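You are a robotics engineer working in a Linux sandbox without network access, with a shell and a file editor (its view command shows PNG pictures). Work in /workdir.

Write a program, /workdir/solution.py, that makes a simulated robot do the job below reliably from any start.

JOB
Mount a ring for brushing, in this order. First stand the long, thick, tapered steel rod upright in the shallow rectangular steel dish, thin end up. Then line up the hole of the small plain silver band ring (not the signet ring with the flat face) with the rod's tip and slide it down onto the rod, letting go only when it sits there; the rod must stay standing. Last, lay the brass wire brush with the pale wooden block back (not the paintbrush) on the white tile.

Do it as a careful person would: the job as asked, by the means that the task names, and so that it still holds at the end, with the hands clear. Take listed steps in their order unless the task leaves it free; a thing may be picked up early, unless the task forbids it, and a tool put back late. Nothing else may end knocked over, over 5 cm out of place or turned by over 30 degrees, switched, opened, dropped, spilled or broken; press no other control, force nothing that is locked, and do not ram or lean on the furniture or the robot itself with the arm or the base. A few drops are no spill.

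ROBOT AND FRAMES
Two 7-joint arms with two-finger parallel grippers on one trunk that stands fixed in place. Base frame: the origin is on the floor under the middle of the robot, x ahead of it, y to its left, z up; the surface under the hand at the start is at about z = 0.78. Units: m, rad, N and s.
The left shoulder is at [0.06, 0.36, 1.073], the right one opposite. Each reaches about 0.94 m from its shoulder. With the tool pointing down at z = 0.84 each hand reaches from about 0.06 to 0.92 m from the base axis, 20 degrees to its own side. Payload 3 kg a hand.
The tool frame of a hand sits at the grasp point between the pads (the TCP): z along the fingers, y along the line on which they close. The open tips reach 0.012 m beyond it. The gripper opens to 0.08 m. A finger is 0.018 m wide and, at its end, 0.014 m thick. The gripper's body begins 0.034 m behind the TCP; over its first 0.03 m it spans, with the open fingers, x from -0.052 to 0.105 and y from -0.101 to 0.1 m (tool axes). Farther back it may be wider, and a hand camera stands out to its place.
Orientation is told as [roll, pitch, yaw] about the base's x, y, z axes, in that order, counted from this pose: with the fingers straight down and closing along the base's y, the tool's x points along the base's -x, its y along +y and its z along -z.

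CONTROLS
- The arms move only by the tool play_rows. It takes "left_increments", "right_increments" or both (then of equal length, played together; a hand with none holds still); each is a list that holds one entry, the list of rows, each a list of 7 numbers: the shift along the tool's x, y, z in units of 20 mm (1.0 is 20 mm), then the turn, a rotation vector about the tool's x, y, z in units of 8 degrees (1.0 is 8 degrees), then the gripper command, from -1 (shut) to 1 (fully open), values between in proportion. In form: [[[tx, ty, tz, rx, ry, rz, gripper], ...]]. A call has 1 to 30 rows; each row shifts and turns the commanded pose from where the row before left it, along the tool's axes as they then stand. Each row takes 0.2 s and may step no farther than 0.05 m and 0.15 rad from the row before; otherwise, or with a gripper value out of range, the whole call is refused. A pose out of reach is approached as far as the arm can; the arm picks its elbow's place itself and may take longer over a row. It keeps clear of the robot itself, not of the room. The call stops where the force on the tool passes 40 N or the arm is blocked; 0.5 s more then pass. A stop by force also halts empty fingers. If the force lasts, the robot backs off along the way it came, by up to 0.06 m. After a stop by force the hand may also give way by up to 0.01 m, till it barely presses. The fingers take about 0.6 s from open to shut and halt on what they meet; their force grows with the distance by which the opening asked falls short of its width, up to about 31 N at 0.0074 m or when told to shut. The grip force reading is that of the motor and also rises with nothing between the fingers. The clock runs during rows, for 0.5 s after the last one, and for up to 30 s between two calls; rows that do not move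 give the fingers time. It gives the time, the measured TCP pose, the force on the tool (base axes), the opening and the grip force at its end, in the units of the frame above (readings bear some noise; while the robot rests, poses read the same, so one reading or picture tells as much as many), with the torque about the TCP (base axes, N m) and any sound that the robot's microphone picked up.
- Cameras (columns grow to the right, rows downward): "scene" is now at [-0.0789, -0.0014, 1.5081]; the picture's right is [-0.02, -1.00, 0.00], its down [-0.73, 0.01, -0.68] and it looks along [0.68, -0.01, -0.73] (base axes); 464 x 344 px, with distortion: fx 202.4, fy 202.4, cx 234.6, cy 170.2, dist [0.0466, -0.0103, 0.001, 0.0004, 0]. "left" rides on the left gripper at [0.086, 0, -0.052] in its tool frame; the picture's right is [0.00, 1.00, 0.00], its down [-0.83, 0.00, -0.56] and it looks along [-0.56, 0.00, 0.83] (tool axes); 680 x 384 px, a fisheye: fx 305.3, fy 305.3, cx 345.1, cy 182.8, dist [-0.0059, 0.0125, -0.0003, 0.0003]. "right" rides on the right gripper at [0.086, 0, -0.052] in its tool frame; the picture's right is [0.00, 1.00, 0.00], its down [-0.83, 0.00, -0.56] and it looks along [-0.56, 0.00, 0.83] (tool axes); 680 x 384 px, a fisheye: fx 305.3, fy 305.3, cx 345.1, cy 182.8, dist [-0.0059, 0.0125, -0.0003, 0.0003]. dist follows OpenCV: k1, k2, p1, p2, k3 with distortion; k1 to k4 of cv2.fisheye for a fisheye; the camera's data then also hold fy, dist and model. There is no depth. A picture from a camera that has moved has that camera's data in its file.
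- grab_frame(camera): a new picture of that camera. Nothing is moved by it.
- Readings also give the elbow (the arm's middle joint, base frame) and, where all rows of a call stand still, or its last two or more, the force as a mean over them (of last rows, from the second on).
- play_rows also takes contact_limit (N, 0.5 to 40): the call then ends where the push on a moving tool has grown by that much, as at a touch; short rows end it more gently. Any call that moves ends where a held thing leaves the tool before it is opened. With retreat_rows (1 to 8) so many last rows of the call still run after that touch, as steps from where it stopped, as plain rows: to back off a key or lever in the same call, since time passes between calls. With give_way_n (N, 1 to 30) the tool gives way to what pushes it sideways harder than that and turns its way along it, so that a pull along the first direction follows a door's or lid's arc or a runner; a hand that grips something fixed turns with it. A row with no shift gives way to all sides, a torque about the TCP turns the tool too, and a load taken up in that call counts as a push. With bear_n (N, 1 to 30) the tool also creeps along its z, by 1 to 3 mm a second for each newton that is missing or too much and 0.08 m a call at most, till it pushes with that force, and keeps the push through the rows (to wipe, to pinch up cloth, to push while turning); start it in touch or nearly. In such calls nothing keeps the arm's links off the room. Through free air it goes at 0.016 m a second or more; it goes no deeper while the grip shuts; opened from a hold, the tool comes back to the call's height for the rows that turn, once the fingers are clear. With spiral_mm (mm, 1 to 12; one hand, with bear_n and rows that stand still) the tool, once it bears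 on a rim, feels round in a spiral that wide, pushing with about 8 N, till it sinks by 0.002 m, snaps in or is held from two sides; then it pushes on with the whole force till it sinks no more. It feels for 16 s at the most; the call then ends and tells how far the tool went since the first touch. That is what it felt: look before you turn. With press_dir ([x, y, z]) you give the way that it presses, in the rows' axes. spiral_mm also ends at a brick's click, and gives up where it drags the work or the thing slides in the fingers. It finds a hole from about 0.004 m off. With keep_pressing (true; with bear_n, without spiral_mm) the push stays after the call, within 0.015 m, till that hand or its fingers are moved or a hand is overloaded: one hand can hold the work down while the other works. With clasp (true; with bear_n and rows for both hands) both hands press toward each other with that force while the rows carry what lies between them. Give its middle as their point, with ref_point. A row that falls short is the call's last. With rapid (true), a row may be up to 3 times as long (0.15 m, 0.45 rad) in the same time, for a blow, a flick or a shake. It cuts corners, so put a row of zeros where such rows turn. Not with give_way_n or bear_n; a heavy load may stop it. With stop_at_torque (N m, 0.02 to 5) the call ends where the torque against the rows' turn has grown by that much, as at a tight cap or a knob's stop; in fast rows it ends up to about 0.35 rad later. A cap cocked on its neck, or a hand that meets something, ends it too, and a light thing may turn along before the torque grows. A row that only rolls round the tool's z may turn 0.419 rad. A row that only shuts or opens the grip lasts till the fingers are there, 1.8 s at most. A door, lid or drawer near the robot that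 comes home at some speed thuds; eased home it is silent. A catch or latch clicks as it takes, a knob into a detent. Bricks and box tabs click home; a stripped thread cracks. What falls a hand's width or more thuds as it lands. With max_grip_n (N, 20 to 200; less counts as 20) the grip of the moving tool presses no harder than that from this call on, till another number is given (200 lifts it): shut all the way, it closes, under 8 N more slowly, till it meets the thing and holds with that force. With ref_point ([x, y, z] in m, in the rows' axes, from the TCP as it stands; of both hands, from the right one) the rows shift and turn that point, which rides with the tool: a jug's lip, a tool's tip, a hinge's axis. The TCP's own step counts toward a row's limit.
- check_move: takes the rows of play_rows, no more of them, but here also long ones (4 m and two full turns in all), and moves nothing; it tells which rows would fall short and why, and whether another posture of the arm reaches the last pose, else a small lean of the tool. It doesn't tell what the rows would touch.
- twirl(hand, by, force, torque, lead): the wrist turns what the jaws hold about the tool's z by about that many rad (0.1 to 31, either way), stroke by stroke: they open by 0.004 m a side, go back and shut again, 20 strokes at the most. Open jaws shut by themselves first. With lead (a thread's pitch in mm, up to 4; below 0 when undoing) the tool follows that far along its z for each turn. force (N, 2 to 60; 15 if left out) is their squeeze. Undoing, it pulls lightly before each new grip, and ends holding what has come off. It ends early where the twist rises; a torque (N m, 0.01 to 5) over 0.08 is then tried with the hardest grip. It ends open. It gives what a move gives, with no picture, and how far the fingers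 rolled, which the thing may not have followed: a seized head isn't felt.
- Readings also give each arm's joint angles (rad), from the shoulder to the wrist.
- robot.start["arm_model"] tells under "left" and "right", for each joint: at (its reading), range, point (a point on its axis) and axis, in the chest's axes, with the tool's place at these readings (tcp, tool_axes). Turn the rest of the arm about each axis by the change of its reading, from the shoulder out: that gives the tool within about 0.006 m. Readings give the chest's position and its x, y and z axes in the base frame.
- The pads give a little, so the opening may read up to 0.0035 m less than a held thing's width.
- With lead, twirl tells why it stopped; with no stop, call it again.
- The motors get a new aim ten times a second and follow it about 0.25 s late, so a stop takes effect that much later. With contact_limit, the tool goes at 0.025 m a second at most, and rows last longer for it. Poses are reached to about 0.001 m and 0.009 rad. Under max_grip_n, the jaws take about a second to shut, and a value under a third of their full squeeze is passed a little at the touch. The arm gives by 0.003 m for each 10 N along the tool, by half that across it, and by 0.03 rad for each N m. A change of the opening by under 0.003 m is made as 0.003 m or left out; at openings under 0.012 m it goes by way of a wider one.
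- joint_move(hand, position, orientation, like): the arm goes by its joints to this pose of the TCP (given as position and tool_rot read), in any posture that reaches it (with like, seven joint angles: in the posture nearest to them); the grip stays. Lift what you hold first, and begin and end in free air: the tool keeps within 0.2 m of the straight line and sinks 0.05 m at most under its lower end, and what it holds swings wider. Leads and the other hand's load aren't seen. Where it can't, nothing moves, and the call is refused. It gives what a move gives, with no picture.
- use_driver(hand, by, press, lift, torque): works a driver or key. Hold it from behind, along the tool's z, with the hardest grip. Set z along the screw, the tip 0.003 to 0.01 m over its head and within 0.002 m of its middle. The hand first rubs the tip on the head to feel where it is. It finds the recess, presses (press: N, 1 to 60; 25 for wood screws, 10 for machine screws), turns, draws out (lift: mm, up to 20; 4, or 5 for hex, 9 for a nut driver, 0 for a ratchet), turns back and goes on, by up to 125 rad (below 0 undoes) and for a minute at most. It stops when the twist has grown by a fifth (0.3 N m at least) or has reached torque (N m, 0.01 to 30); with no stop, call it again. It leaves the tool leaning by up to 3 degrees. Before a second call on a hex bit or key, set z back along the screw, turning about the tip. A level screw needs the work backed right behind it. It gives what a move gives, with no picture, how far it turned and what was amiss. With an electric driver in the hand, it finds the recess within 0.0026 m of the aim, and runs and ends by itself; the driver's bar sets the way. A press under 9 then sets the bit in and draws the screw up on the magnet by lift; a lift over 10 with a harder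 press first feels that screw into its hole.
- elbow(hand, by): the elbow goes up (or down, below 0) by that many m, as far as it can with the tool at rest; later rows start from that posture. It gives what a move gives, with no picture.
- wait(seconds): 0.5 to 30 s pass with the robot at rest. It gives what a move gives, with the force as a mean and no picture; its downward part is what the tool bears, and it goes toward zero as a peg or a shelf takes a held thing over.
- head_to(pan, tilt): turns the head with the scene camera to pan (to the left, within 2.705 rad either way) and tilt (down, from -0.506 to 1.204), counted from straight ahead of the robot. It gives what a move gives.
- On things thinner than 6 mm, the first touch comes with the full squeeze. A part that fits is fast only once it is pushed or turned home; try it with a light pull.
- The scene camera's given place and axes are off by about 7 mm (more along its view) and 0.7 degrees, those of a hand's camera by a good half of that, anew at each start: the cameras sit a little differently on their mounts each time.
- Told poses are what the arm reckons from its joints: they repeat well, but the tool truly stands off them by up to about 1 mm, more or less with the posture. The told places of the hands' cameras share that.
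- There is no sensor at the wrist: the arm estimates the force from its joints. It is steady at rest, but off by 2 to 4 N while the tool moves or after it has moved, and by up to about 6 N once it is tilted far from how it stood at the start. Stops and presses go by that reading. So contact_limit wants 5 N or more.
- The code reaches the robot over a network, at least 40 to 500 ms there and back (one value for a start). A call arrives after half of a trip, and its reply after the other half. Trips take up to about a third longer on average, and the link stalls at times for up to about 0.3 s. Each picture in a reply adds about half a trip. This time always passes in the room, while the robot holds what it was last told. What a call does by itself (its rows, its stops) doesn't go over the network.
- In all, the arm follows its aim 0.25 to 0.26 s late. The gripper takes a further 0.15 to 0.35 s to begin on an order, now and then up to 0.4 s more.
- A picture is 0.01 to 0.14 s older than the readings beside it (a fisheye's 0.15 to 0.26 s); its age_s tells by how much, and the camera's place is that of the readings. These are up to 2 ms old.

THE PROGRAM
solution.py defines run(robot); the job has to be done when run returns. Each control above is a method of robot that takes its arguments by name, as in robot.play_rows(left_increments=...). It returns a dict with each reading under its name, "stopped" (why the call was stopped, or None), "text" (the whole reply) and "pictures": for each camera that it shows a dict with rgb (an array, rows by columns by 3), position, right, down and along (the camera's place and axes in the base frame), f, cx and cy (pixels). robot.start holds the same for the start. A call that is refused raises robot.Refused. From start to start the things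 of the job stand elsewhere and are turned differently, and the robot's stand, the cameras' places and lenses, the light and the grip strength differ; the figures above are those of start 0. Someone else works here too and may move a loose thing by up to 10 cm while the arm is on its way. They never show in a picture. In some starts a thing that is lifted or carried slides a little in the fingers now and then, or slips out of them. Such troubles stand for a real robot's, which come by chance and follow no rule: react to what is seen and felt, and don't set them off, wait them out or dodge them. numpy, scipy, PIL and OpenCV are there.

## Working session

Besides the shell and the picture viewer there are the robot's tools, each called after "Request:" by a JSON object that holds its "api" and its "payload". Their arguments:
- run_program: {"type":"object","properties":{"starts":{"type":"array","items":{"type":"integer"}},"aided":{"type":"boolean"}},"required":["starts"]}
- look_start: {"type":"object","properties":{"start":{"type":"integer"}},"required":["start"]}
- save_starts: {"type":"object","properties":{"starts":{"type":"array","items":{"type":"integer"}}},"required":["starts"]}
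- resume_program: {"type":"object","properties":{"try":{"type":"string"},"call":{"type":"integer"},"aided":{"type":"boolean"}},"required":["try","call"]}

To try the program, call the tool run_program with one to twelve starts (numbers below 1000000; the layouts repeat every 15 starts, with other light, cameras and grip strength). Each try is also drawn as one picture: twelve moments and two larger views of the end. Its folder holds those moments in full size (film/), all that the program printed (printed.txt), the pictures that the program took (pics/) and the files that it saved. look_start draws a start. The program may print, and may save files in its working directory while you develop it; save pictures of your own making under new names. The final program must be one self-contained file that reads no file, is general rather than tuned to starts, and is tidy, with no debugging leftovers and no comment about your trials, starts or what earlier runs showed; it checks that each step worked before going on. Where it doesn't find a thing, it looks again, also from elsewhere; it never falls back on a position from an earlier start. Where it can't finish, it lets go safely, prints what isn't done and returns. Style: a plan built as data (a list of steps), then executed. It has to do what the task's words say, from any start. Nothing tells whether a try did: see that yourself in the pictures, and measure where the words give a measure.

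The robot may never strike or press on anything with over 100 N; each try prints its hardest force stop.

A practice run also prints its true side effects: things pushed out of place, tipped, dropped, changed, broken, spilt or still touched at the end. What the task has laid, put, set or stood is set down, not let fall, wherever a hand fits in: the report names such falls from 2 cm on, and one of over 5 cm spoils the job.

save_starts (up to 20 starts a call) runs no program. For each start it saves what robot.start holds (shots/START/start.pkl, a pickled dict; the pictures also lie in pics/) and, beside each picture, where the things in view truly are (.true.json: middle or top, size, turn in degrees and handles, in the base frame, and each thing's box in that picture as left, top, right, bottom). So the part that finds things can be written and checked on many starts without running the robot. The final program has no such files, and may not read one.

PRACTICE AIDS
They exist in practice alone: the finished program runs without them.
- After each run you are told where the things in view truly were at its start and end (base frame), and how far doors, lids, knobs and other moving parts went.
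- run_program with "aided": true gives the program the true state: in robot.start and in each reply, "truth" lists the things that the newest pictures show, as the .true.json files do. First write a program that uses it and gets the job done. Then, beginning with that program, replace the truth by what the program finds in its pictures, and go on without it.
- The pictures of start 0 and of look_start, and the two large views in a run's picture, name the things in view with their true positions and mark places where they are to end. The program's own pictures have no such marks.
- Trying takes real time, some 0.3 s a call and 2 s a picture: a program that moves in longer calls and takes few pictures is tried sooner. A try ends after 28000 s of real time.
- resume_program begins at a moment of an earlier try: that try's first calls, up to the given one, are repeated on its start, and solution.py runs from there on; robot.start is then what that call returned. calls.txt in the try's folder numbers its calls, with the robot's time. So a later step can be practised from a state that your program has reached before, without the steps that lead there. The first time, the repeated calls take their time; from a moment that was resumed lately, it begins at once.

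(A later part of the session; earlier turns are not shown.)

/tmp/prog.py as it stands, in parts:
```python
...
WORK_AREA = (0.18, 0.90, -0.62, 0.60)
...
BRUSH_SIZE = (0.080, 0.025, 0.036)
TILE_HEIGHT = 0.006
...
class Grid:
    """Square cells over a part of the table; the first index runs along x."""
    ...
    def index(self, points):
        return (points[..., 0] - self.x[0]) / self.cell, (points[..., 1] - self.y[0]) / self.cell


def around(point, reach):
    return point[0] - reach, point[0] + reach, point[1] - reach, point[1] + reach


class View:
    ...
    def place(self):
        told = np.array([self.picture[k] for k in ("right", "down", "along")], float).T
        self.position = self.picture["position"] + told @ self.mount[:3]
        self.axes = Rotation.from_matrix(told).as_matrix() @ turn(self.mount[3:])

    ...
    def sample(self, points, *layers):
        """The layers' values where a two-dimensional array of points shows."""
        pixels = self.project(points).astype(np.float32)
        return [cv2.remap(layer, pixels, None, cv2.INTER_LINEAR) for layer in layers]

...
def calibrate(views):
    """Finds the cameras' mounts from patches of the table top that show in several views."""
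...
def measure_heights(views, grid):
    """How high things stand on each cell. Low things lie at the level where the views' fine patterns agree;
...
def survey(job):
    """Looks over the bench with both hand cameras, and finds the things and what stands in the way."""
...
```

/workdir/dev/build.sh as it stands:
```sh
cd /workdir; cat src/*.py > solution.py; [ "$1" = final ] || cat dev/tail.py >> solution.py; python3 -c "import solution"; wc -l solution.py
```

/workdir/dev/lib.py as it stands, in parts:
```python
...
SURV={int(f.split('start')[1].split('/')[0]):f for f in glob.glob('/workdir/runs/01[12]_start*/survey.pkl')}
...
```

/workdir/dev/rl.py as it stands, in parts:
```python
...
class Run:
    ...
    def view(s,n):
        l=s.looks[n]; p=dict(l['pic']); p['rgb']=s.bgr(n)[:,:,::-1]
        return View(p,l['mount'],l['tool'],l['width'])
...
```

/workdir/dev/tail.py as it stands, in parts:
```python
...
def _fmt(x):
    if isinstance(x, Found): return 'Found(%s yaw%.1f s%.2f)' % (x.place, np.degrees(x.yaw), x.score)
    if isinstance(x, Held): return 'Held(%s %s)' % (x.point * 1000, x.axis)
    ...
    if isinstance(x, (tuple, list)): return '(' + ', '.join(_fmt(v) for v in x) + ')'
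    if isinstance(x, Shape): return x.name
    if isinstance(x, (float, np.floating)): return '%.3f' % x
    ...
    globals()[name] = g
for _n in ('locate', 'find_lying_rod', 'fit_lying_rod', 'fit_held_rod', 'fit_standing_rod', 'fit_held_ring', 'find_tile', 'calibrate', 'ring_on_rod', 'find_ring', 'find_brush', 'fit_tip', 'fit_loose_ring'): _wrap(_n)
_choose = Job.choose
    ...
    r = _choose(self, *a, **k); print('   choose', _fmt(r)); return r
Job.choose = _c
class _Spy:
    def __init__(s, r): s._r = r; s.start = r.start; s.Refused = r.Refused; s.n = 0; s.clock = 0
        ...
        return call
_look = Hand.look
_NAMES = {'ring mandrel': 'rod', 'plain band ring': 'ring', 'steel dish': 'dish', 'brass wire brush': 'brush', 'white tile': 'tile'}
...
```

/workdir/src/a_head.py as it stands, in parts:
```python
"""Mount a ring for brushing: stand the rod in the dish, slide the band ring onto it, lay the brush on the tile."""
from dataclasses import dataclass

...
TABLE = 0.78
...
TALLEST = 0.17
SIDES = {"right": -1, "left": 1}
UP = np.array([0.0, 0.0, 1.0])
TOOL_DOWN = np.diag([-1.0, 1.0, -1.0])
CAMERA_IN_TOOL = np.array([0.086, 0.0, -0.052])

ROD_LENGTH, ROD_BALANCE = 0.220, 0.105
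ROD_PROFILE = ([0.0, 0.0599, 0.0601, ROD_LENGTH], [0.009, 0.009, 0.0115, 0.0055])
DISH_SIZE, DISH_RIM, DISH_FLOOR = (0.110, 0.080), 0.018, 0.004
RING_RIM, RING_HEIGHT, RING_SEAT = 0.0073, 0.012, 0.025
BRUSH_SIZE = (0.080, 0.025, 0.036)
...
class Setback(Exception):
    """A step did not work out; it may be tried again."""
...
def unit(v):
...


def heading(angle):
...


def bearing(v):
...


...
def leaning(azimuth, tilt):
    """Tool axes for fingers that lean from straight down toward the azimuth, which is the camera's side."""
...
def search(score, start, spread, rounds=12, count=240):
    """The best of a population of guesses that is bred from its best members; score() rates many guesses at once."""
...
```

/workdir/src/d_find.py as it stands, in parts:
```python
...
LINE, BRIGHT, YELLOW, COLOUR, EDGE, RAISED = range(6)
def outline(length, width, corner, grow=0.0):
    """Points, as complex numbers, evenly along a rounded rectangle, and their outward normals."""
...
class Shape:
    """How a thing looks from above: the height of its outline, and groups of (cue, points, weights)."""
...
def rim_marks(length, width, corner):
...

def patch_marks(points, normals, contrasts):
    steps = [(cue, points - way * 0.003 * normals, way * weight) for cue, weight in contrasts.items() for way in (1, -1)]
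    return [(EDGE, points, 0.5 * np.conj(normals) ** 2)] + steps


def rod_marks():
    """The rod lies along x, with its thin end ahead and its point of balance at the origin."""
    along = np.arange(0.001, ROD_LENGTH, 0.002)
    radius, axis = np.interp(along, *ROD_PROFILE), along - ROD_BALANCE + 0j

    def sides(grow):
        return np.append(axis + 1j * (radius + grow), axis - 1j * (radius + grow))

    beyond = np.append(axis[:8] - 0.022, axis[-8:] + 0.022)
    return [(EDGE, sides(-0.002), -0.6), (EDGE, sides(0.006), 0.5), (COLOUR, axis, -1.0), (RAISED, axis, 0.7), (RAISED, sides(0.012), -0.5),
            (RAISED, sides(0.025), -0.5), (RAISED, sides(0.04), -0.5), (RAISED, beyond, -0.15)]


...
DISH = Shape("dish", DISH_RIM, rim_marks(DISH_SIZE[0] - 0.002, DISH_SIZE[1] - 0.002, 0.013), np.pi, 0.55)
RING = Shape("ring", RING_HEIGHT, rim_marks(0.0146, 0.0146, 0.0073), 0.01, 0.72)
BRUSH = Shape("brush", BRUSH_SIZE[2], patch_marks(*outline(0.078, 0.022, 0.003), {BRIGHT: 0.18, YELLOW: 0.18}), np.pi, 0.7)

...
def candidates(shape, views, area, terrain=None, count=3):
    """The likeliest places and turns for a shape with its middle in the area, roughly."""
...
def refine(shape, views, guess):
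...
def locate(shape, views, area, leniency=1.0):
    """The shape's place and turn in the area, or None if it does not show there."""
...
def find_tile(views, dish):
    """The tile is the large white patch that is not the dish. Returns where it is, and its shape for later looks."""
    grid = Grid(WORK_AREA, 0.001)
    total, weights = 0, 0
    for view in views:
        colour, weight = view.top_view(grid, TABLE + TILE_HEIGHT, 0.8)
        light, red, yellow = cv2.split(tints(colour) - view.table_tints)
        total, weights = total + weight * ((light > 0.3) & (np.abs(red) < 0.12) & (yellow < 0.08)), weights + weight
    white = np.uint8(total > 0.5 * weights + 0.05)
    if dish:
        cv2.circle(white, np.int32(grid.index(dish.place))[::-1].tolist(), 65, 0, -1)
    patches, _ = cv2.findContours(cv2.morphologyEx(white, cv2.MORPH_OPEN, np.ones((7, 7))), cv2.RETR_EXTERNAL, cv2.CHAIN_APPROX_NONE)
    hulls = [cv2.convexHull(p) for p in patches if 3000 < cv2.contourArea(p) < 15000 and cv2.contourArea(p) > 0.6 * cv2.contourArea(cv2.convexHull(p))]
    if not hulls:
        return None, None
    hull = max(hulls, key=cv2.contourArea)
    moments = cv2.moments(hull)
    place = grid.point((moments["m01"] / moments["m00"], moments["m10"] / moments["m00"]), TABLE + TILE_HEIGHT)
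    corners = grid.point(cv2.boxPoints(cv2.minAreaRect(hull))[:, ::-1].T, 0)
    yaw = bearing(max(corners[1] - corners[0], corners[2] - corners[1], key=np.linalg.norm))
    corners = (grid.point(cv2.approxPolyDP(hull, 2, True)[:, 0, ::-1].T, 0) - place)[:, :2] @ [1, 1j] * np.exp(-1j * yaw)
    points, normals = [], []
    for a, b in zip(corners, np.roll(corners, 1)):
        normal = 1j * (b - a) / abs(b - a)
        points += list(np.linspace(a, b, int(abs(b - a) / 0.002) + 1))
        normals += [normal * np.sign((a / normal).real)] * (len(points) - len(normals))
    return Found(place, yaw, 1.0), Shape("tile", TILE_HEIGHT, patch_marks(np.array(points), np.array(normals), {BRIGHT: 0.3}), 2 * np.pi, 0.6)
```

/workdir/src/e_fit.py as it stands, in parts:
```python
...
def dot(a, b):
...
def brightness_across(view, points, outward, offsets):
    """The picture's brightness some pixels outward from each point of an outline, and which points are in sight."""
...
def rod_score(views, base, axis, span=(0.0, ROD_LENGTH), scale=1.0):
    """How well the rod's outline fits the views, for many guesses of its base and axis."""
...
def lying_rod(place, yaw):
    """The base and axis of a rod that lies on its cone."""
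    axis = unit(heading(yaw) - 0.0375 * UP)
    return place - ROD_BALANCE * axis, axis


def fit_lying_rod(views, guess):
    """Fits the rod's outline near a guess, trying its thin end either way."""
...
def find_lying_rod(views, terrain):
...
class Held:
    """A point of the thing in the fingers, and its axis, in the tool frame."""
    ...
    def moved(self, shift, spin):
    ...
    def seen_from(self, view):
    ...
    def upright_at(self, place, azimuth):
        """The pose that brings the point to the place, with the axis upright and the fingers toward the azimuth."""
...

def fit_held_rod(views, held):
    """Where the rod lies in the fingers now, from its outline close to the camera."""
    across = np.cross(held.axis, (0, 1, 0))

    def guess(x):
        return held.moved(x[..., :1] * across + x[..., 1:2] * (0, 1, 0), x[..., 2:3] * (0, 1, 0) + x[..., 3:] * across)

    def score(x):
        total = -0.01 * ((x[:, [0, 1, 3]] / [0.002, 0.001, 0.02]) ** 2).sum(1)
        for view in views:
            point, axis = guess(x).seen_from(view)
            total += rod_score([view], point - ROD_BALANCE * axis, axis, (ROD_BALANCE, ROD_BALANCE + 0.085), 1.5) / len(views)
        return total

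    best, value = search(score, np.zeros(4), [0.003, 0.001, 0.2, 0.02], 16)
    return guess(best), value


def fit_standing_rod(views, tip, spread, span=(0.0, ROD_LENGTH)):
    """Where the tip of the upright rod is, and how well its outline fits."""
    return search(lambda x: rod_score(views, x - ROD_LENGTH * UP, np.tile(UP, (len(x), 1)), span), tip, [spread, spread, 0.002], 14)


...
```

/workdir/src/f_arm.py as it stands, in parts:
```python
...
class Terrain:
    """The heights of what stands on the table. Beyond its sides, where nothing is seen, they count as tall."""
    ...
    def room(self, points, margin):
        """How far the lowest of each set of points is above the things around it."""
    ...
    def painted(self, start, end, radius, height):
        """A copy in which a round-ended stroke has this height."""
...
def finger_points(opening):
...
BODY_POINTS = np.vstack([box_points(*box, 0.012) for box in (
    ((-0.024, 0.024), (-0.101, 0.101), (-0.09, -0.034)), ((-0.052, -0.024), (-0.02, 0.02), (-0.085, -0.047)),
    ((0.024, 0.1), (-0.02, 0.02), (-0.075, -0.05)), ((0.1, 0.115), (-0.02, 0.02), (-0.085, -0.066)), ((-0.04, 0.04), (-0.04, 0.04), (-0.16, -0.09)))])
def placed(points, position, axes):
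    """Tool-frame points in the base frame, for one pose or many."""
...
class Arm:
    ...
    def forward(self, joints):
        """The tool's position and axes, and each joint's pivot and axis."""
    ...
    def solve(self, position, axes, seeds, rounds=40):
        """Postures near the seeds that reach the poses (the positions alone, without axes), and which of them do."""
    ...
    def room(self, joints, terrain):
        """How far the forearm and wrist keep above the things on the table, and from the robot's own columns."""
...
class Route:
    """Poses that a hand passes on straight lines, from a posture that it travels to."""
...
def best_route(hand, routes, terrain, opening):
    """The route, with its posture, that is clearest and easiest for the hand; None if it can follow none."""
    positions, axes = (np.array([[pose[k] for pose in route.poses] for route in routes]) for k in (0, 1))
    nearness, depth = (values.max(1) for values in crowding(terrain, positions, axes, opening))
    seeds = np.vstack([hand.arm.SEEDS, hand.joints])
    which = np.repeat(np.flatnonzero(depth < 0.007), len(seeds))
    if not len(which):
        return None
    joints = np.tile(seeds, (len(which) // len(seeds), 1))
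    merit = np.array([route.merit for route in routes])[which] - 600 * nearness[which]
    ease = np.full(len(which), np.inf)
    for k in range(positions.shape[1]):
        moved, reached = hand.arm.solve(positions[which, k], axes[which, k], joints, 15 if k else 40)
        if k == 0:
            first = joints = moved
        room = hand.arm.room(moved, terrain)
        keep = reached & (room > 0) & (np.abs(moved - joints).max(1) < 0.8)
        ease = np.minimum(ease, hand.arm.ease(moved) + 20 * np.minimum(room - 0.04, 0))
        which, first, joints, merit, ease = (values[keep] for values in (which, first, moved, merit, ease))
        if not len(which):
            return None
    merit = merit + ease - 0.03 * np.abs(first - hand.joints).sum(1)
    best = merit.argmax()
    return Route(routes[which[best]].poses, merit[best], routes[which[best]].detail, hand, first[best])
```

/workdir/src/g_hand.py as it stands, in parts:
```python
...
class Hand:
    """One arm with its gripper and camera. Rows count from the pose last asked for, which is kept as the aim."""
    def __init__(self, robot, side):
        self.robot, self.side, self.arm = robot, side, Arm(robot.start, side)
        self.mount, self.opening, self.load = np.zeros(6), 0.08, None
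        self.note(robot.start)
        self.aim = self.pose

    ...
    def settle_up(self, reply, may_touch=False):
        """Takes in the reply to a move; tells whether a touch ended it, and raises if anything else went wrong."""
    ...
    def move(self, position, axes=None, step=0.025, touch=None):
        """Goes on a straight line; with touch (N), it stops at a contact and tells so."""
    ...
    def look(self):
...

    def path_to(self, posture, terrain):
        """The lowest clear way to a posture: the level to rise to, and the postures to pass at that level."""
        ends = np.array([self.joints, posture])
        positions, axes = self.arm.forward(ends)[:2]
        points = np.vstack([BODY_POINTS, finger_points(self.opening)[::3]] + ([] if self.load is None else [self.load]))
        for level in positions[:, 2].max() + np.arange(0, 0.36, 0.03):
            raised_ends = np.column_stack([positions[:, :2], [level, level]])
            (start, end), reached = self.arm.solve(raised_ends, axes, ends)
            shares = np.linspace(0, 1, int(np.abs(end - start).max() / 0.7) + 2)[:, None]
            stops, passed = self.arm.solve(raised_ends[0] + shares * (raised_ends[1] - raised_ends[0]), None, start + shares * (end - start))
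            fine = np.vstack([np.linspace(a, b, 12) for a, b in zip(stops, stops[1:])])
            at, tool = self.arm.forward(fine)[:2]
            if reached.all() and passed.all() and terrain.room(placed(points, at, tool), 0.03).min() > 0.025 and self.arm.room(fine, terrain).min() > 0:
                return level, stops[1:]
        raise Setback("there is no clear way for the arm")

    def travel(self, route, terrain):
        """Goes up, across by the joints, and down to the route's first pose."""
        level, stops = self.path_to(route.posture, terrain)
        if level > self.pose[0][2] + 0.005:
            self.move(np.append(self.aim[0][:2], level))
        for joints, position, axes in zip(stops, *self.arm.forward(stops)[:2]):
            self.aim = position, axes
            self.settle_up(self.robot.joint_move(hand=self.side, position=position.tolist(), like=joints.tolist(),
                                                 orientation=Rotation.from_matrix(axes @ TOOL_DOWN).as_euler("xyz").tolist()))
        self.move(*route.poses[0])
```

```bash
cd /workdir; python3 - <<'E'
s=open('src/d_find.py').read()
old=s[s.index("def patch_marks"):s.index("def rod_marks")]
new='''def patch_marks(cue, points, normals):
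    return [(EDGE, points, 0.5 * np.conj(normals) ** 2), (cue, points - 0.003 * normals, 0.3), (cue, points + 0.003 * normals, -0.3)]


'''
s=s.replace(old,new)
s=s.replace('''patch_marks(*outline(0.078, 0.022, 0.003), {BRIGHT: 0.18, YELLOW: 0.18}), np.pi, 0.7)''','''patch_marks(BRIGHT, *outline(0.078, 0.022, 0.003)), np.pi, 0.7)
LAID_BRUSH = Shape("brush", BRUSH_SIZE[2] + TILE_HEIGHT, patch_marks(YELLOW, *outline(0.078, 0.022, 0.003)), np.pi, 0.45)''')
s=s.replace("patch_marks(np.array(points), np.array(normals), {BRIGHT: 0.3})","patch_marks(BRIGHT, np.array(points), np.array(normals))")
open('src/d_find.py','w').write(s)
E
cat > /tmp/t.py <<'E'
import sys; sys.path.insert(0,'/workdir/dev')
from rl import *
def top(shape,views,area,n=3):
    fs=sorted((refine(shape,views,g) for g in candidates(shape,views,area)),key=lambda f:-f.score)
    return ' | '.join('%s %.0f s%.2f'%(f.place[:2],np.degrees(f.yaw),f.score) for f in fs[:n])
for d,ns in (('014_start16',(43,44,63,64,68)),('014_start0',(61,62,66))):
    r=Run(d)
    for n in ns:
        t=r.looks[n]['truth']['brush']; print(d,n,t['centre'],top(BRUSH if n<65 else LAID_BRUSH,[r.view(n)],around(t['centre'],0.015),2))
for s in sorted(SURV)[:5]:
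    views,tr,m=survey(s)
    print(s,top(BRUSH,views,WORK_AREA,2),'||',top(LAID_BRUSH,views,around((0.299,0.147),0.015),1))
E
python3 /tmp/t.py
```

```text
014_start16 43 [0.241, -0.224, 0.798] [ 0.2421 -0.2233] 14 s0.80
014_start16 44 [0.241, -0.224, 0.798] [ 0.2415 -0.2228] 13 s0.38
014_start16 63 [0.241, -0.224, 0.798] [ 0.2425 -0.2236] 15 s1.03
014_start16 64 [0.241, -0.224, 0.798] [ 0.2429 -0.2234] 15 s0.97
014_start16 68 [0.302, 0.148, 0.805] [0.2938 0.147 ] 5 s0.48
014_start0 61 [0.241, -0.224, 0.798] [ 0.2412 -0.2245] 15 s1.02
014_start0 62 [0.241, -0.224, 0.798] [ 0.2413 -0.2245] 15 s0.97
014_start0 66 [0.3, 0.147, 0.805] [0.2913 0.1464] 4 s0.52
15 [ 0.2419 -0.2244] 15 s0.98 | [ 0.4388 -0.542 ] 89 s0.61 || [0.3131 0.1419] 2 s0.04
16 [ 0.2422 -0.2235] 15 s1.00 | [ 0.4406 -0.541 ] 89 s0.59 || [0.3112 0.1284] 11 s0.06
17 [ 0.2402 -0.2116] 11 s0.96 | [ 0.4408 -0.5423] 90 s0.59 || [0.3133 0.1555] 9 s0.04
18 [ 0.3851 -0.1637] 124 s0.97 | [ 0.4389 -0.5403] 89 s0.61 || [0.3086 0.1598] 5 s0.05
19 [ 0.243  -0.2226] 15 s0.98 | [ 0.4409 -0.5415] 89 s0.59 || [0.3109 0.1293] 12 s0.04
```

```bash
cd /workdir; python3 - <<'E'
s=open('src/e_fit.py').read()
old=s[s.index("def fit_standing_rod"):]
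new='''def radials(view, centre, axis):
    """Directions round the axis, from the side that faces the view and back to it."""
    sight = view.position - centre
    near = unit(sight - axis * dot(sight, axis))[:, None]
    angles = np.linspace(0, 2 * np.pi, 48, endpoint=False)[:, None]
    return near * np.cos(angles) + np.cross(axis[:, None], near) * np.sin(angles)


def fit_standing_rod(views, tip, spread, span=(0.0, ROD_LENGTH)):
    """Where the tip of the upright rod is, and how well the rod's outline fits."""
    def outline_fit(x):
        return rod_score(views, x - ROD_LENGTH * UP, np.tile(UP, (len(x), 1)), span)

    def score(x):
        total = outline_fit(x)
        for view in views:
            radial = radials(view, x, UP[None])
            (face, beyond), seen = brightness_across(view, x[:, None] + ROD_PROFILE[1][-1] * radial, radial, (-1.0, 1.0))
            total += (np.tanh((face - beyond) / 0.4) * seen).mean(1) / len(views)
        return total

    best = search(score, tip, [spread, spread, 0.002], 14)[0]
    return best, outline_fit(best[None])[0]


def rim_brightness(view, centre, axis):
    """For many guesses of the ring's middle and axis: how clearly its upper rim shows as a bright line, all round."""
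    top, radial = (centre + axis * RING_HEIGHT / 2)[:, None], radials(view, centre, axis)
    inside, rim, outside = (view.sample(top + radial * radius, view.smooth)[0] for radius in RING_RIM + np.array([-0.001, 0, 0.001]))
    return (np.tanh((rim - inside) / 0.3) + np.tanh((rim - outside) / 0.3)) / 2


def fit_held_ring(views, held):
    """Where the ring lies in the fingers now, from its upper rim and the lower edge of its bore."""
    def guess(x):
        return held.moved(x[..., :3], x[..., 3:] * (0, 1, 0))

    def score(x):
        total = -0.01 * (x[:, :3] @ held.axis / 0.002) ** 2 - 0.01 * (x[:, 3] / 0.2) ** 2
        for view in views:
            centre, axis = guess(x).seen_from(view)
            far = radials(view, centre, axis)[:, 18:31]
            (through, wall), _ = brightness_across(view, (centre - axis * RING_HEIGHT / 2)[:, None] + RING_BORE * far, far, (-1.0, 1.0))
            total += (rim_brightness(view, centre, axis).mean(1) + 0.25 * np.tanh(np.abs((wall - through).mean(1)) / 0.3)) / len(views)
        return total

    best, value = search(score, np.zeros(4), [0.006, 0.002, 0.006, 0.25], 18, 400)
    return guess(best), value


def ring_on_rod(views, tip):
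    """How clearly the near half of the ring's rim shows at its seat on the rod."""
    centres = tip - np.arange(RING_SEAT - 0.003, RING_SEAT + 0.003, 0.0004)[:, None] * UP
    return np.mean([np.roll(rim_brightness(view, centres, UP[None]), 14, 1)[:, :29].mean(1) for view in views], 0).max()
'''
s=s.replace(old,new)
open('src/e_fit.py','w').write(s)
s=open('src/a_head.py').read()
s=s.replace("RING_RIM, RING_HEIGHT, RING_SEAT = 0.0073, 0.012, 0.025","RING_BORE, RING_RIM, RING_HEIGHT, RING_SEAT = 0.0067, 0.0073, 0.012, 0.025")
open('src/a_head.py','w').write(s)
E
cat > /tmp/t.py <<'E'
import sys; sys.path.insert(0,'/workdir/dev')
from rl import *
for d in ('014_start16','014_start0'):
    r=Run(d)
    c=[c for c in r.calls if c[0]=='fit_held_ring'][0]; held=Held(**c[1][1][1])
    print(d,'nominal',held.point*1000,held.axis)
    for ns in ([31],[32],[33],[34],[35],[36],[37],[38],[33,34,35,36,37]):
        vs=[r.view(n) for n in ns]
        h,s=fit_held_ring(vs,held)
        print(ns,(h.point-held.point)*1000,'tilt %.1f'%np.degrees(np.cross(held.axis,h.axis)[1]),'%.2f'%s)
    t=np.array(r.looks[33]['truth']['rod']['centre'])+0.11*UP; print('true',t)
    for ns in ([26,27],[33,34,35,36,37],[33,35],[33,34,35],[36,37],[41,42]):
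        vs=[r.view(n) for n in ns]
        tip,s=fit_standing_rod(vs,t+0.002,0.005,(0.12,ROD_LENGTH)); print(ns,tip,'%.2f'%s,'ring %.2f'%ring_on_rod(vs,tip), ['%.2f'%ring_on_rod([v],tip) for v in vs])
E
python3 /tmp/t.py
```

```text
014_start16 nominal [-7.7457  0.1656  7.387 ] [ 0.7047 -0.0035 -0.7095]
[31] [-0.0485  0.1209 -1.1437] tilt -1.6 0.88
[32] [ 2.8632 -0.7222 -2.534 ] tilt -1.4 0.67
[33] [ 0.5308  0.1348 -1.4716] tilt -0.4 1.13
[34] [ 0.3198  0.1345 -1.2317] tilt -0.6 1.12
[35] [ 0.4234  0.0079 -1.5205] tilt -0.3 1.12
[36] [ 0.4639  0.0255 -1.3302] tilt -0.1 1.11
[37] [ 0.4272 -0.0659 -1.4686] tilt -0.2 1.14
[38] [ 0.1167 -0.1655 -1.8372] tilt -0.5 1.07
[33, 34, 35, 36, 37] [ 0.4724  0.039  -1.414 ] tilt -0.5 1.12
true [ 0.647 -0.29   1.004]
[26, 27] [ 0.6477 -0.2914  1.0022] 0.84 ring 0.06 ['0.00', '0.12']
[33, 34, 35, 36, 37] [ 0.6466 -0.2894  1.004 ] 0.67 ring 0.10 ['0.13', '0.10', '0.14', '0.05', '0.16']
[33, 35] [ 0.6463 -0.2894  1.004 ] 0.73 ring 0.13 ['0.14', '0.14']
[33, 34, 35] [ 0.6464 -0.2894  1.0041] 0.67 ring 0.11 ['0.14', '0.09', '0.14']
[36, 37] [ 0.6467 -0.2894  1.0039] 0.67 ring 0.10 ['0.04', '0.16']
[41, 42] [ 0.6463 -0.2895  1.0039] 0.50 ring 0.54 ['0.41', '0.68']
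014_start0 nominal [-5.6258 -0.0878  8.872 ] [ 0.5622  0.     -0.827 ]
[31] [-1.6679 -0.2628  0.2897] tilt -2.7 0.87
[32] [-1.4291 -0.2741  0.0609] tilt -2.5 0.79
[33] [-0.2707  0.4866 -0.7784] tilt -2.1 1.15
[34] [-0.732   0.4001 -0.7056] tilt -1.2 1.15
[35] [-1.2951  0.3475 -0.0891] tilt -1.7 1.08
[36] [-0.8015  0.2498 -0.5953] tilt -1.4 1.11
[37] [-0.276   0.3018 -0.8157] tilt -1.0 1.16
[38] [-0.8837  0.2168 -0.3649] tilt -1.7 0.99
[33, 34, 35, 36, 37] [-0.6134  0.351  -0.6227] tilt -1.4 1.12
true [ 0.665 -0.156  1.004]
[26, 27] [ 0.6734 -0.157   1.0035] 0.81 ring 0.08 ['0.00', '0.15']
[33, 34, 35, 36, 37] [ 0.6639 -0.1562  1.0042] 0.72 ring 0.11 ['0.13', '0.14', '0.18', '0.13', '-0.01']
[33, 35] [ 0.6639 -0.1563  1.0042] 0.72 ring 0.13 ['0.13', '0.18']
[33, 34, 35] [ 0.6639 -0.1563  1.0041] 0.75 ring 0.14 ['0.13', '0.15', '0.18']
[36, 37] [ 0.6638 -0.1558  1.0039] 0.67 ring 0.09 ['0.12', '0.05']
[41, 42] [ 0.6629 -0.1562  1.0064] 0.68 ring 0.54 ['0.47', '0.62']
```

```bash
cd /workdir; cat > /tmp/t.py <<'E'
import sys; sys.path.insert(0,'/workdir/dev')
from rl import *
for d in ('014_start16','014_start0'):
    r=Run(d)
    for ns in ([28],[29],[30]):
        vs=[r.view(n) for n in ns]; t=np.array(r.looks[ns[0]]['truth']['ring']['centre'])
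        out=[]
        for rad in np.arange(0.0070,0.0077,0.0001):
            prog.RING_RIM=rad
            b,s=search(lambda x: sum(rim_brightness(v,np.column_stack([x,np.full(len(x),0.786)]),UP[None]).mean(1) for v in vs),t[:2],[0.002,0.002])
            out.append(s)
        print(d,ns,np.round(out,3))
E
python3 /tmp/t.py
```

```text
014_start16 [28] [0.488 0.634 0.748 0.816 0.847 0.854 0.837 0.796]
014_start16 [29] [0.489 0.661 0.789 0.86  0.891 0.896 0.88  0.833]
014_start16 [30] [0.491 0.641 0.758 0.835 0.871 0.878 0.866 0.826]
014_start0 [28] [0.466 0.561 0.635 0.688 0.713 0.71  0.685 0.634]
014_start0 [29] [0.498 0.625 0.713 0.77  0.797 0.801 0.78  0.728]
014_start0 [30] [0.548 0.669 0.743 0.788 0.805 0.802 0.775 0.717]
```

```bash
cd /workdir; python3 - <<'E'
s=open('src/a_head.py').read()
s=s.replace("0.0067, 0.0073, 0.012","0.0067, 0.00745, 0.012")
s=s.replace("from dataclasses import dataclass","from contextlib import suppress\nfrom dataclasses import dataclass")
s=s.replace("ROD_LENGTH, ROD_BALANCE = 0.220, 0.105","ROD_LENGTH, ROD_BALANCE, ROD_TAPER = 0.220, 0.105, 0.0375")
s=s.rstrip('\n')+'\n'
open('src/a_head.py','w').write(s)
s=open('src/d_find.py').read()
s=s.replace("rim_marks(0.0146, 0.0146, 0.0073)","rim_marks(2 * RING_RIM, 2 * RING_RIM, RING_RIM)").replace("np.pi, 0.45)\n\n\n@data","np.pi, 0.3)\n\n\n@data")
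open('src/d_find.py','w').write(s)
s=open('src/e_fit.py').read()
s=s.replace("heading(yaw) - 0.0375 * UP","heading(yaw) - ROD_TAPER * UP")
s=s.replace('''def rim_brightness(''','''def find_standing_rod(views, near):
    """The tip of the rod, if it stands within a hand's breadth of the place."""
    grid = Grid(around(near, 0.06), 0.004)
    bases = grid.point(np.indices(grid.shape).reshape(2, -1), TABLE + DISH_FLOOR)
    base = bases[rod_score(views, bases, np.tile(UP, (len(bases), 1)), scale=2.0).argmax()]
    tip, score = fit_standing_rod(views, base + ROD_LENGTH * UP, 0.004)
    return tip if score > 0.45 else None


def rim_brightness(''')
open('src/e_fit.py','w').write(s)

s=open('src/f_arm.py').read()
s=s.replace('''    merit = merit + ease - 0.03 * np.abs(first - hand.joints).sum(1)
''','''    merit = merit + ease - 0.03 * np.abs(first - hand.joints).sum(1) - sum(np.abs(first - posture).max(1) < 0.3 for posture in hand.mishaps)
''')
open('src/f_arm.py','w').write(s)

s=open('src/g_hand.py').read()
s=s.replace("self.mount, self.opening, self.load = np.zeros(6), 0.08, None","self.mount, self.opening, self.load, self.mishaps = np.zeros(6), 0.08, None, []")
old=s[s.index("    def path_to"):]
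new='''    def path_to(self, posture, terrain):
        """The lowest clear way to a posture: the place to rise to, and the postures to pass from there."""
        ends = np.array([self.joints, posture])
        places, axes = self.arm.forward(ends)[:2]
        points = np.vstack([BODY_POINTS, finger_points(self.opening)[::3]] + ([] if self.load is None else [self.load]))
        for level in places[:, 2].min() + np.arange(0, 0.45, 0.03):
            floor = (-np.inf, -np.inf, level)
            moved, reached = self.arm.solve(np.maximum(places, floor), axes, ends)
            ends[reached], places[reached] = moved[reached], np.maximum(places, floor)[reached]
            count = int(np.abs(ends[1] - ends[0]).max() / 0.7) + 2
            stops, passed = self.arm.solve(np.linspace(*places, count), None, np.linspace(*ends, count))
            fine = np.vstack([np.linspace(a, b, 12) for a, b in zip(stops, stops[1:])])
            at, tool = self.arm.forward(fine)[:2]
            if passed.all() and terrain.room(placed(points, at, tool), 0.03).min() > 0.025 and self.arm.room(fine, terrain).min() > 0:
                return places[0], stops[1:]
        raise Setback("there is no clear way for the arm")

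    def travel(self, route, terrain):
        """Goes up, across by the joints, and down to the route's first pose."""
        start, stops = self.path_to(route.posture, terrain)
        if start[2] > self.pose[0][2] + 0.008:
            self.shift((start[2] - self.pose[0][2]) * UP)
        for joints, position, axes in zip(stops, *self.arm.forward(stops)[:2]):
            self.aim = position, axes
            self.settle_up(self.robot.joint_move(hand=self.side, position=position.tolist(), like=joints.tolist(),
                                                 orientation=Rotation.from_matrix(axes @ TOOL_DOWN).as_euler("xyz").tolist()))
        self.move(*route.poses[0])

    def home_in(self, position, axes):
        """Goes to a pose, and makes up for what the arm falls short by."""
        self.move(position, axes, step=0.015)
        for _ in range(3):
            self.settle_up(self.robot.wait(seconds=0.5))
            if np.linalg.norm((position - self.pose[0])[:2]) < 0.0003:
                break
            self.shift(position - self.pose[0])
'''
s=s.replace(old,new)
open('src/g_hand.py','w').write(s)
E
cat > src/h_job.py <<'E'


# ---------------------------------------------------------------- the job

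# Camera places over one half of the table: x, distance to the side, azimuth of the camera's side of the tool, tilt.
LOOKOUTS = [(0.46, 0.14, 2.84, 0.3), (0.45, 0.40, 3.64, 0.3), (0.28, 0.33, 3.34, 0.5), (0.28, 0.08, 2.34, 0.5), (0.38, 0.22, 1.57, 0.5),
            (0.44, 0.02, 0.54, 0.5), (0.63, 0.06, -0.06, 0.55), (0.64, 0.28, 0.44, 0.55), (0.60, 0.22, 1.54, 0.5)]
AZIMUTHS = np.radians(np.arange(0, 360, 10))


class Job:
    """The hands, and what is known of the bench."""

    def __init__(self, robot):
        self.hands = [Hand(robot, side) for side in SIDES]
        self.terrain = Terrain(np.full(Terrain.grid.shape, TALLEST, np.float32))
        self.calibrated = self.surveyed = self.ring_mounted = False
        self.hands_free, self.surveys = True, 0
        self.rod = self.tip = self.dish = self.ring = self.brush = self.tile = self.tile_shape = None
        self.route = self.held = self.taken = None

    @property
    def obstacles(self):
        return self.terrain if self.tip is None else self.terrain.painted(self.tip, self.tip, 0.02, float(self.tip[2] - TABLE))

    def go(self, route):
        """Brings a hand to the start of its route, with the other one out of the way."""
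        if route is None:
            raise Setback("the place is out of reach or too cramped")
        self.route = route
        for hand in self.hands:
            if hand is not route.hand:
                self.park(hand)
        route.hand.travel(route, self.obstacles)
        return route

    def park(self, hand):
        if not is_parked(hand):
            hand.travel(best_route(hand, [Route([parking(hand)])], self.obstacles, hand.opening), self.obstacles)

    def view_from(self, hand, camera, azimuth, tilt):
        """A picture from about this camera place, or None if the hand cannot get there."""
        routes = []
        for rise in (0.0, 0.05, 0.1):
            for swing in (0.0, -0.5, 0.5):
                axes = leaning(azimuth + swing, tilt)
                position = camera + rise * UP - axes @ CAMERA_IN_TOOL
                if self.obstacles.room(placed(np.vstack([BODY_POINTS, finger_points(0.08)]), position, axes), 0.04) > 0.04:
                    routes.append(Route([(position, axes)], -40 * rise - 4 * abs(swing)))
        with suppress(Setback):
            self.go(best_route(hand, routes, self.obstacles, hand.opening) if routes else None)
            return hand.look()

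    def choose(self, takes, gives, terrain, opening):
        """The best way to take a thing, for a hand that can also bring it where it belongs."""
        options = []
        for hand in self.hands:
            for detail in {route.detail for route in takes}:
                take = best_route(hand, [route for route in takes if route.detail == detail], terrain, opening)
                give = take and best_route(hand, gives(detail), self.terrain, opening)
                if give:
                    options.append((take.merit + 0.5 * give.merit, take))
        return max(options, key=lambda option: option[0])[1] if options else None

    def pick(self, pose, widths, held, outline_points):
        """Comes down on a thing, shuts the fingers, checks by their opening that they have it, and lifts it."""
        hand = self.route.hand
        hand.move(*stack(pose, 0.02)[0])
        if hand.move(*pose, step=0.005, touch=8):
            raise Setback("the fingers met something on the way down")
        hand.grip(0.0)
        if not widths[0] < hand.width < widths[1]:
            raise Setback("the fingers did not close on the thing")
        position, axes = self.taken = hand.pose
        hand.load, self.held = (outline_points - position) @ axes, Held((held.point - position) @ axes, held.axis @ axes)
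        hand.shift(0.02 * UP, step=0.005)
        hand.shift(0.04 * UP, step=0.015)


def parking(hand):
    sign = SIDES[hand.side]
    return np.array([0.30, sign * 0.60, 1.15]), leaning(np.pi + sign * 0.7, 0.0)


def is_parked(hand):
    return np.linalg.norm(hand.pose[0] - parking(hand)[0]) < 0.02


def need(**things):
    for name, thing in things.items():
        if thing is None:
            raise Setback(f"the {name} is not to be seen")


def stack(pose, *rises):
    return [(pose[0] + rise * UP, pose[1]) for rise in rises]


def offset_from(thing, point):
    """How far a point is from the middle of a thing, along it and across it."""
    return np.abs((point - thing.place) @ heading(thing.yaw + np.array([0, np.pi / 2])).T)


def survey(job):
    """Looks over the bench with both hand cameras, each time from other places, and finds the things and what stands in the way."""
    views, shift = [], min(job.surveys, 1) * 0.03 * heading(2.4 * job.surveys)
    job.surveys += 1
    for hand in job.hands:
        sign = SIDES[hand.side]
        hand.grip(0.08)
        views += filter(None, [job.view_from(hand, shift + (x, sign * y, 1.12), sign * azimuth, tilt) for x, y, azimuth, tilt in LOOKOUTS])
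    job.calibrated = job.calibrated or calibrate(views)
    if not job.calibrated or len(views) < len(LOOKOUTS):
        raise Setback("the pictures do not cover the table")
    job.terrain = Terrain(measure_heights(views, Terrain.grid))
    job.dish = locate(DISH, views, WORK_AREA)
    job.tip = None if job.tip is None else find_standing_rod(views, job.tip)
    job.rod = find_lying_rod(views, job.terrain) if job.tip is None else None
    job.ring_mounted = job.tip is not None and ring_on_rod(views, job.tip) > 0.25
    job.ring = None if job.ring_mounted else locate(RING, views, WORK_AREA)
    if job.tile_shape is None:
        job.tile, job.tile_shape = find_tile(views, job.dish)
    else:
        job.tile = locate(job.tile_shape, views, WORK_AREA)
    job.brush = job.tile and locate(LAID_BRUSH, views, around(job.tile.place, 0.015)) or locate(BRUSH, views, WORK_AREA)
    job.surveyed = True


# ---------------------------------------------------------------- the rod

def rod_stands(job):
    return job.tip is not None and (job.dish is None or all(offset_from(job.dish, job.tip) < np.array(DISH_SIZE) / 2))


def rod_grip(rod, lean):
    """The rod is taken at its point of balance, with the camera toward its thin end."""
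    axes = leaning(rod.yaw, -lean)
    return rod.place - 0.0048 * axes[:, 2], axes


def rod_routes(dish, held):
    """Ways to look down at the dish past the rod, stand the rod there and draw back."""
    routes = []
    for azimuth in AZIMUTHS:
        position, axes = held.upright_at(np.append(dish.place[:2], TABLE + DISH_FLOOR + ROD_BALANCE), azimuth)
        back, side = -heading(azimuth), heading(azimuth + np.pi / 2)
        poses = [(position + offset, axes) for offset in (0.05 * UP, 0 * UP, 0.09 * back, 0.12 * back + 0.1 * UP)]
        routes += [Route([(position + 0.07 * back + way * 0.11 * side + 0.08 * UP, leaning(azimuth, 0.8))] + poses, 0.0, azimuth) for way in (-1, 1)]
    return routes


def take_rod(job):
    need(rod=job.rod, dish=job.dish)
    rod, opening = job.rod, 0.05
    base, axis = lying_rod(rod.place, rod.yaw)
    terrain = job.terrain.painted(base, base + ROD_LENGTH * axis, 0.02, 0.0)

    def gives(lean):
        position, axes = rod_grip(rod, lean)
        return rod_routes(job.dish, Held((rod.place - position) @ axes, axis @ axes))

    takes = [Route(stack(rod_grip(rod, lean), 0.12, 0.0), 4 * lean, lean) for lean in (0.2, 0.1, 0.0)]
    route = job.go(job.choose(takes, gives, terrain, opening))
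    hand = route.hand
    views = [hand.look()]
    hand.grip(opening)
    hand.move(*stack(route.poses[1], 0.035)[0])
    rod = fit_lying_rod(views + [hand.look()], rod)
    if rod.score < 0.4 or np.cos(rod.yaw - job.rod.yaw) < 0.9:
        raise Setback("the rod is no longer where it was")
    base, axis = lying_rod(rod.place, rod.yaw)
    job.pick(rod_grip(rod, route.detail), (0.0182, 0.0212), Held(rod.place, axis), base + np.linspace(0, ROD_LENGTH, 12)[:, None] * axis)


def stand_rod(job):
    hand = job.route.hand
    azimuth = job.go(best_route(hand, rod_routes(job.dish, job.held), job.terrain, 0.07)).detail
    job.dish = locate(DISH, [hand.look()], around(job.dish.place, 0.12))
    need(dish=job.dish)
    foot = np.append(job.dish.place[:2], TABLE + DISH_FLOOR)

    def upright(rise):
        return held.upright_at(foot + (ROD_BALANCE + rise) * UP, azimuth)

    held = job.held
    hand.move(*upright(0.05))
    held = fit_held_rod(hand.look(), job.held)
    for _ in range(4):
        hand.move(*upright(0.04))
        if not hand.move(*upright(-0.015), step=0.003, touch=6):
            raise Setback("the rod found no floor")
        view = hand.look()
        held = fit_held_rod(view, job.held)
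        balance, axis = held.seen_from(view)
        if np.arccos(axis[2]) < 0.03:
            break
        hand.shift(0.02 * UP, step=0.01)
    else:
        raise Setback("the rod does not stay upright in the fingers")
    if balance[2] - ROD_BALANCE > foot[2] + 0.009:
        raise Setback("the rod came down on something above the floor of the dish")
    job.tip = np.append(balance[:2], foot[2] + ROD_LENGTH)
    hand.grip(0.03)
    hand.grip(0.07)
    hand.shift(-0.09 * heading(azimuth), step=0.012)
    views = [hand.look()]
    hand.shift(-0.03 * heading(azimuth) + 0.1 * UP)
    views.append(hand.look())
    job.dish = locate(DISH, views, around(foot, 0.12))
    need(dish=job.dish)
    if fit_standing_rod(views, job.tip, 0.004)[1] < 0.45 or not rod_stands(job):
        raise Setback("the rod is not standing in the dish")


# ---------------------------------------------------------------- the ring

def ring_grip(ring, azimuth, tilt):
    """The fingers lean, so that the camera can see through the ring, and end just above the table."""
    return np.append(ring.place[:2], TABLE + 0.012 * np.cos(tilt) + 0.009 * np.sin(tilt) + 0.0017), leaning(azimuth, tilt)


def ring_routes(tip, held):
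    """Ways to look at the rod's tip from both sides, lower the ring onto the rod and draw back."""
    routes = []
    for azimuth in AZIMUTHS:
        position, axes = held.upright_at(tip, azimuth)
        back, side = -heading(azimuth), heading(azimuth + np.pi / 2)
        offsets = (0.03 * back + 0.05 * side + 0.035 * UP, 0.05 * back + 0.035 * UP, 0.03 * back - 0.05 * side + 0.035 * UP,
                   -RING_SEAT * UP, 0.06 * back - RING_SEAT * UP)
        routes.append(Route([(position + offset, axes) for offset in offsets], 0.0, azimuth))
    return routes


def take_ring(job):
    need(ring=job.ring)
    ring, opening = job.ring, 0.03
    terrain = job.obstacles.painted(ring.place, ring.place, 0.013, 0.0)

    def gives(tilt):
        position, axes = ring_grip(ring, 0.0, tilt)
        return ring_routes(job.tip, Held((ring.place - RING_HEIGHT / 2 * UP - position) @ axes, UP @ axes))

    takes = [Route(stack(ring_grip(ring, azimuth, tilt), 0.08, 0.0), 2 * tilt, tilt) for azimuth in AZIMUTHS for tilt in (0.78, 0.6, 0.4)]
    route = job.go(job.choose(takes, gives, terrain, opening))
    hand, azimuth = route.hand, bearing(route.poses[0][1][:, 2])
    hand.grip(opening)
    for rise in (0.05, 0.02):
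        hand.move(*stack(ring_grip(ring, azimuth, route.detail), rise)[0])
        ring = locate(RING, [hand.look()], around(ring.place, 0.006), 0.6)
        need(ring=ring)
    job.pick(ring_grip(ring, azimuth, route.detail), (0.0135, 0.0175), Held(ring.place - RING_HEIGHT / 2 * UP, UP), ring.place[None] - RING_HEIGHT * UP)


def line_up_ring(job, hand):
    """Measures the rod's tip and the ring in the same pictures, and brings the ring just above the tip."""
    route = job.go(best_route(hand, ring_routes(job.tip, job.held), job.terrain, 0.05))
    views = []
    for pose in route.poses[:3]:
        hand.move(*pose)
        views.append(hand.look())
    tip, score = fit_standing_rod(views, job.tip, 0.008, (0.12, ROD_LENGTH))
    if score < 0.35:
        raise Setback("the rod is no longer where it stood")
    job.tip, job.held = tip, fit_held_ring(views, job.held)
    for _ in range(3):
        hand.move(*job.held.upright_at(tip + 0.03 * UP, route.detail))
        hand.home_in(*job.held.upright_at(tip + 0.012 * UP, route.detail))
        now = fit_held_ring([hand.look()], job.held)
        if np.linalg.norm(np.cross(now.point - job.held.point, now.axis)) < 0.0007 and now.axis @ job.held.axis > np.cos(0.06):
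            break
        job.held = now


def mount_ring(job):
    hand = job.route.hand
    for _ in range(3):
        line_up_ring(job, hand)
        touched = hand.shift(-(RING_SEAT + 0.022) * UP, step=0.002, touch=5)
        depth = job.tip[2] - (hand.pose[0] + hand.pose[1] @ job.held.point)[2]
        if touched and depth > RING_SEAT - 0.006:
            break
        hand.shift((depth + 0.03) * UP, step=0.004)
    else:
        raise Setback("the ring did not slide down to its seat")
    back = -heading(job.route.detail)
    hand.grip(0.045)
    hand.shift(0.06 * back, step=0.01)
    views = [hand.look()]
    hand.shift(0.02 * back + 0.06 * UP)
    views.append(hand.look())
    job.tip, score = fit_standing_rod(views, job.tip, 0.004)
    job.ring_mounted = score > 0.35 and ring_on_rod(views, job.tip) > 0.3
    if not job.ring_mounted:
        raise Setback("the ring is not sitting on the standing rod")


# ---------------------------------------------------------------- the brush

def brush_lies(job):
    return bool(job.brush and job.tile) and all(offset_from(job.tile, job.brush.place) < (0.022, 0.015))


def brush_routes(tile, held):
    return [Route(stack((tile.place + BRUSH_SIZE[2] * UP - axes @ held.point, axes), 0.07, 0.0), 0.0, swing)
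            for swing in (0.0, np.pi) for axes in [leaning(tile.yaw + swing, 0.0)]]


def take_brush(job):
    need(brush=job.brush, tile=job.tile)
    brush, opening = job.brush, 0.05
    half = BRUSH_SIZE[0] / 2 * heading(brush.yaw)
    terrain = job.obstacles.painted(brush.place - 0.75 * half, brush.place + 0.75 * half, 0.024, 0.0)

    def grip(swing):
        return brush.place - 0.006 * UP, leaning(brush.yaw + swing, 0.0)

    takes = [Route(stack(grip(swing), 0.08, 0.0), 0.0, swing) for swing in (0.0, np.pi)]
    route = job.go(job.choose(takes, lambda _: brush_routes(job.tile, Held(-0.006 * UP, UP)), terrain, opening))
    hand = route.hand
    hand.grip(opening)
    hand.shift(-0.035 * UP)
    brush = locate(BRUSH, [hand.look()], around(brush.place, 0.01), 0.45)
    need(brush=brush)
    brush.yaw += np.pi * (np.cos(brush.yaw - job.brush.yaw) < 0)
    job.pick(grip(route.detail), (0.018, 0.028), Held(brush.place, UP), brush.place - BRUSH_SIZE[2] * UP + np.outer((-1, 0, 1), half))


def lay_brush(job):
    hand = job.route.hand
    for _ in range(3):
        route = job.go(best_route(hand, brush_routes(job.tile, job.held), job.obstacles, 0.05))
        tile = locate(job.tile_shape, [hand.look()], around(job.tile.place, 0.12), 0.75)
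        need(tile=tile)
        if np.linalg.norm(tile.place - job.tile.place) < 0.006:
            break
        job.tile = tile
    hand.move(*stack(route.poses[1], 0.025)[0])
    if not hand.shift(-0.04 * UP, step=0.003, touch=6):
        raise Setback("the brush found no floor")
    hand.grip(0.06)
    hand.shift(0.12 * UP)
    job.brush = locate(LAID_BRUSH, [hand.look()], around(job.tile.place, 0.015))
    if not brush_lies(job):
        raise Setback("the brush is not lying on the tile")


# ---------------------------------------------------------------- the plan

def free_hands(job):
    """Sets a held thing down where it was taken, opens the fingers and lifts the hands clear."""
    for hand in job.hands:
        if hand.load is not None:
            with suppress(Setback):
                job.go(best_route(hand, [Route(stack(job.taken, 0.06))], job.obstacles, 0.0))
        if hand.load is not None:
            hand.move(np.append(hand.aim[0][:2], job.taken[0][2] - 0.008), step=0.003, touch=10)
        if hand.opening == 0:
            hand.grip(max(0.03, hand.width + 0.02))
        with suppress(Setback):
            hand.shift(np.clip(1.06 - hand.pose[0][2], 0, 0.15) * UP)
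    job.hands_free = True


def park_hands(job):
    for hand in job.hands:
        job.park(hand)


@dataclass
class Step:
    what: str
    actions: tuple
    is_done: object


PLAN = [
    Step("free the hands", (free_hands,), lambda job: job.hands_free),
    Step("look over the bench", (survey,), lambda job: job.surveyed),
    Step("stand the rod in the dish", (take_rod, stand_rod), rod_stands),
    Step("slide the ring onto the rod", (take_ring, mount_ring), lambda job: job.ring_mounted),
    Step("lay the brush on the tile", (take_brush, lay_brush), brush_lies),
    Step("draw the hands back", (park_hands,), lambda job: all(map(is_parked, job.hands))),
]
MOST_SETBACKS = 7


def run(robot):
    """Works at the first step that is not done. After a setback the hands are freed and the bench is looked over again."""
    job, setbacks = Job(robot), 0
    while setbacks < MOST_SETBACKS and (step := next((step for step in PLAN if not step.is_done(job)), None)):
        try:
            for action in step.actions:
                action(job)
        except (Setback, robot.Refused) as trouble:
            print(f"Could not {step.what}: {trouble}")
            setbacks += 1
            job.hands_free = job.surveyed = False
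            if job.route:
                job.route.hand.mishaps.append(job.route.posture)
    if setbacks == MOST_SETBACKS:
        for action in (free_hands, park_hands):
            with suppress(Setback, robot.Refused):
                action(job)
        print("Not done:", "; ".join(step.what for step in PLAN[2:] if not step.is_done(job)) or "the last look over the bench")
E
python3 - <<'E'
s=open('/workdir/src/e_fit.py').read()
old=s[s.index("def fit_held_rod"):s.index("def radials")]
new='''def fit_held_rod(view, held):
    """Where the rod lies in the fingers now, from its outline close to the camera."""
    across = np.cross(held.axis, (0, 1, 0))

    def guess(x):
        return held.moved(x[..., :1] * across + x[..., 1:2] * (0, 1, 0), x[..., 2:3] * (0, 1, 0) + x[..., 3:] * across)

    def score(x):
        point, axis = guess(x).seen_from(view)
        prior = ((x / [0.003, 0.001, 0.3, 0.02]) ** 2).sum(1)
        return rod_score([view], point - ROD_BALANCE * axis, axis, (ROD_BALANCE, ROD_BALANCE + 0.085), 1.5) - 0.01 * prior

    best, value = search(score, np.zeros(4), [0.004, 0.001, 0.25, 0.02], 18, 400)
    if value < 0.25:
        raise Setback("the rod does not show in the fingers")
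    return guess(best)


'''
s=s.replace(old,new)
s=s.replace('''18, 400)
    return guess(best), value
''','''18, 400)
    if value < 0.5:
        raise Setback("the ring does not show in the fingers")
    return guess(best)
''')
open('/workdir/src/e_fit.py','w').write(s)
s=open('/workdir/dev/tail.py').read()
s=s.replace("'ring_on_rod', 'find_ring'","'ring_on_rod', 'find_standing_rod', 'find_ring'")
s=s.replace("_look = Hand.look","""_search = search
def search(*a, **k):
    r = _search(*a, **k)
    if _tb.extract_stack()[-2].name.startswith('fit_held'): print('     score %.2f' % r[1], r[0])
    return r
_settle = Hand.settle_up
def _s(self, reply, *a, **k):
    aim = self.aim
    try: return _settle(self, reply, *a, **k)
    except Setback as e:
        print('  SETBACK call', self.robot.n, self.side, e, 'aim', aim[0], 'pose', self.pose[0], self.joints, 'w', self.width, reply['text'][:200].replace('\\n', ' ')); raise
Hand.settle_up = _s
_go = Job.go
def _g(self, route):
    if route is not None and _tb.extract_stack()[-2].name != 'view_from': print('   go', _fmt(route), 'clock', route.hand.robot.clock)
    try: return _go(self, route)
    except Setback as e: print('   go failed:', e); raise
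Job.go = _g
_look = Hand.look""")
s=s.replace("Job.choose = _c\n","")
open('/workdir/dev/tail.py','w').write(s)
E
sh dev/build.sh
```

```text
1360 solution.py
```

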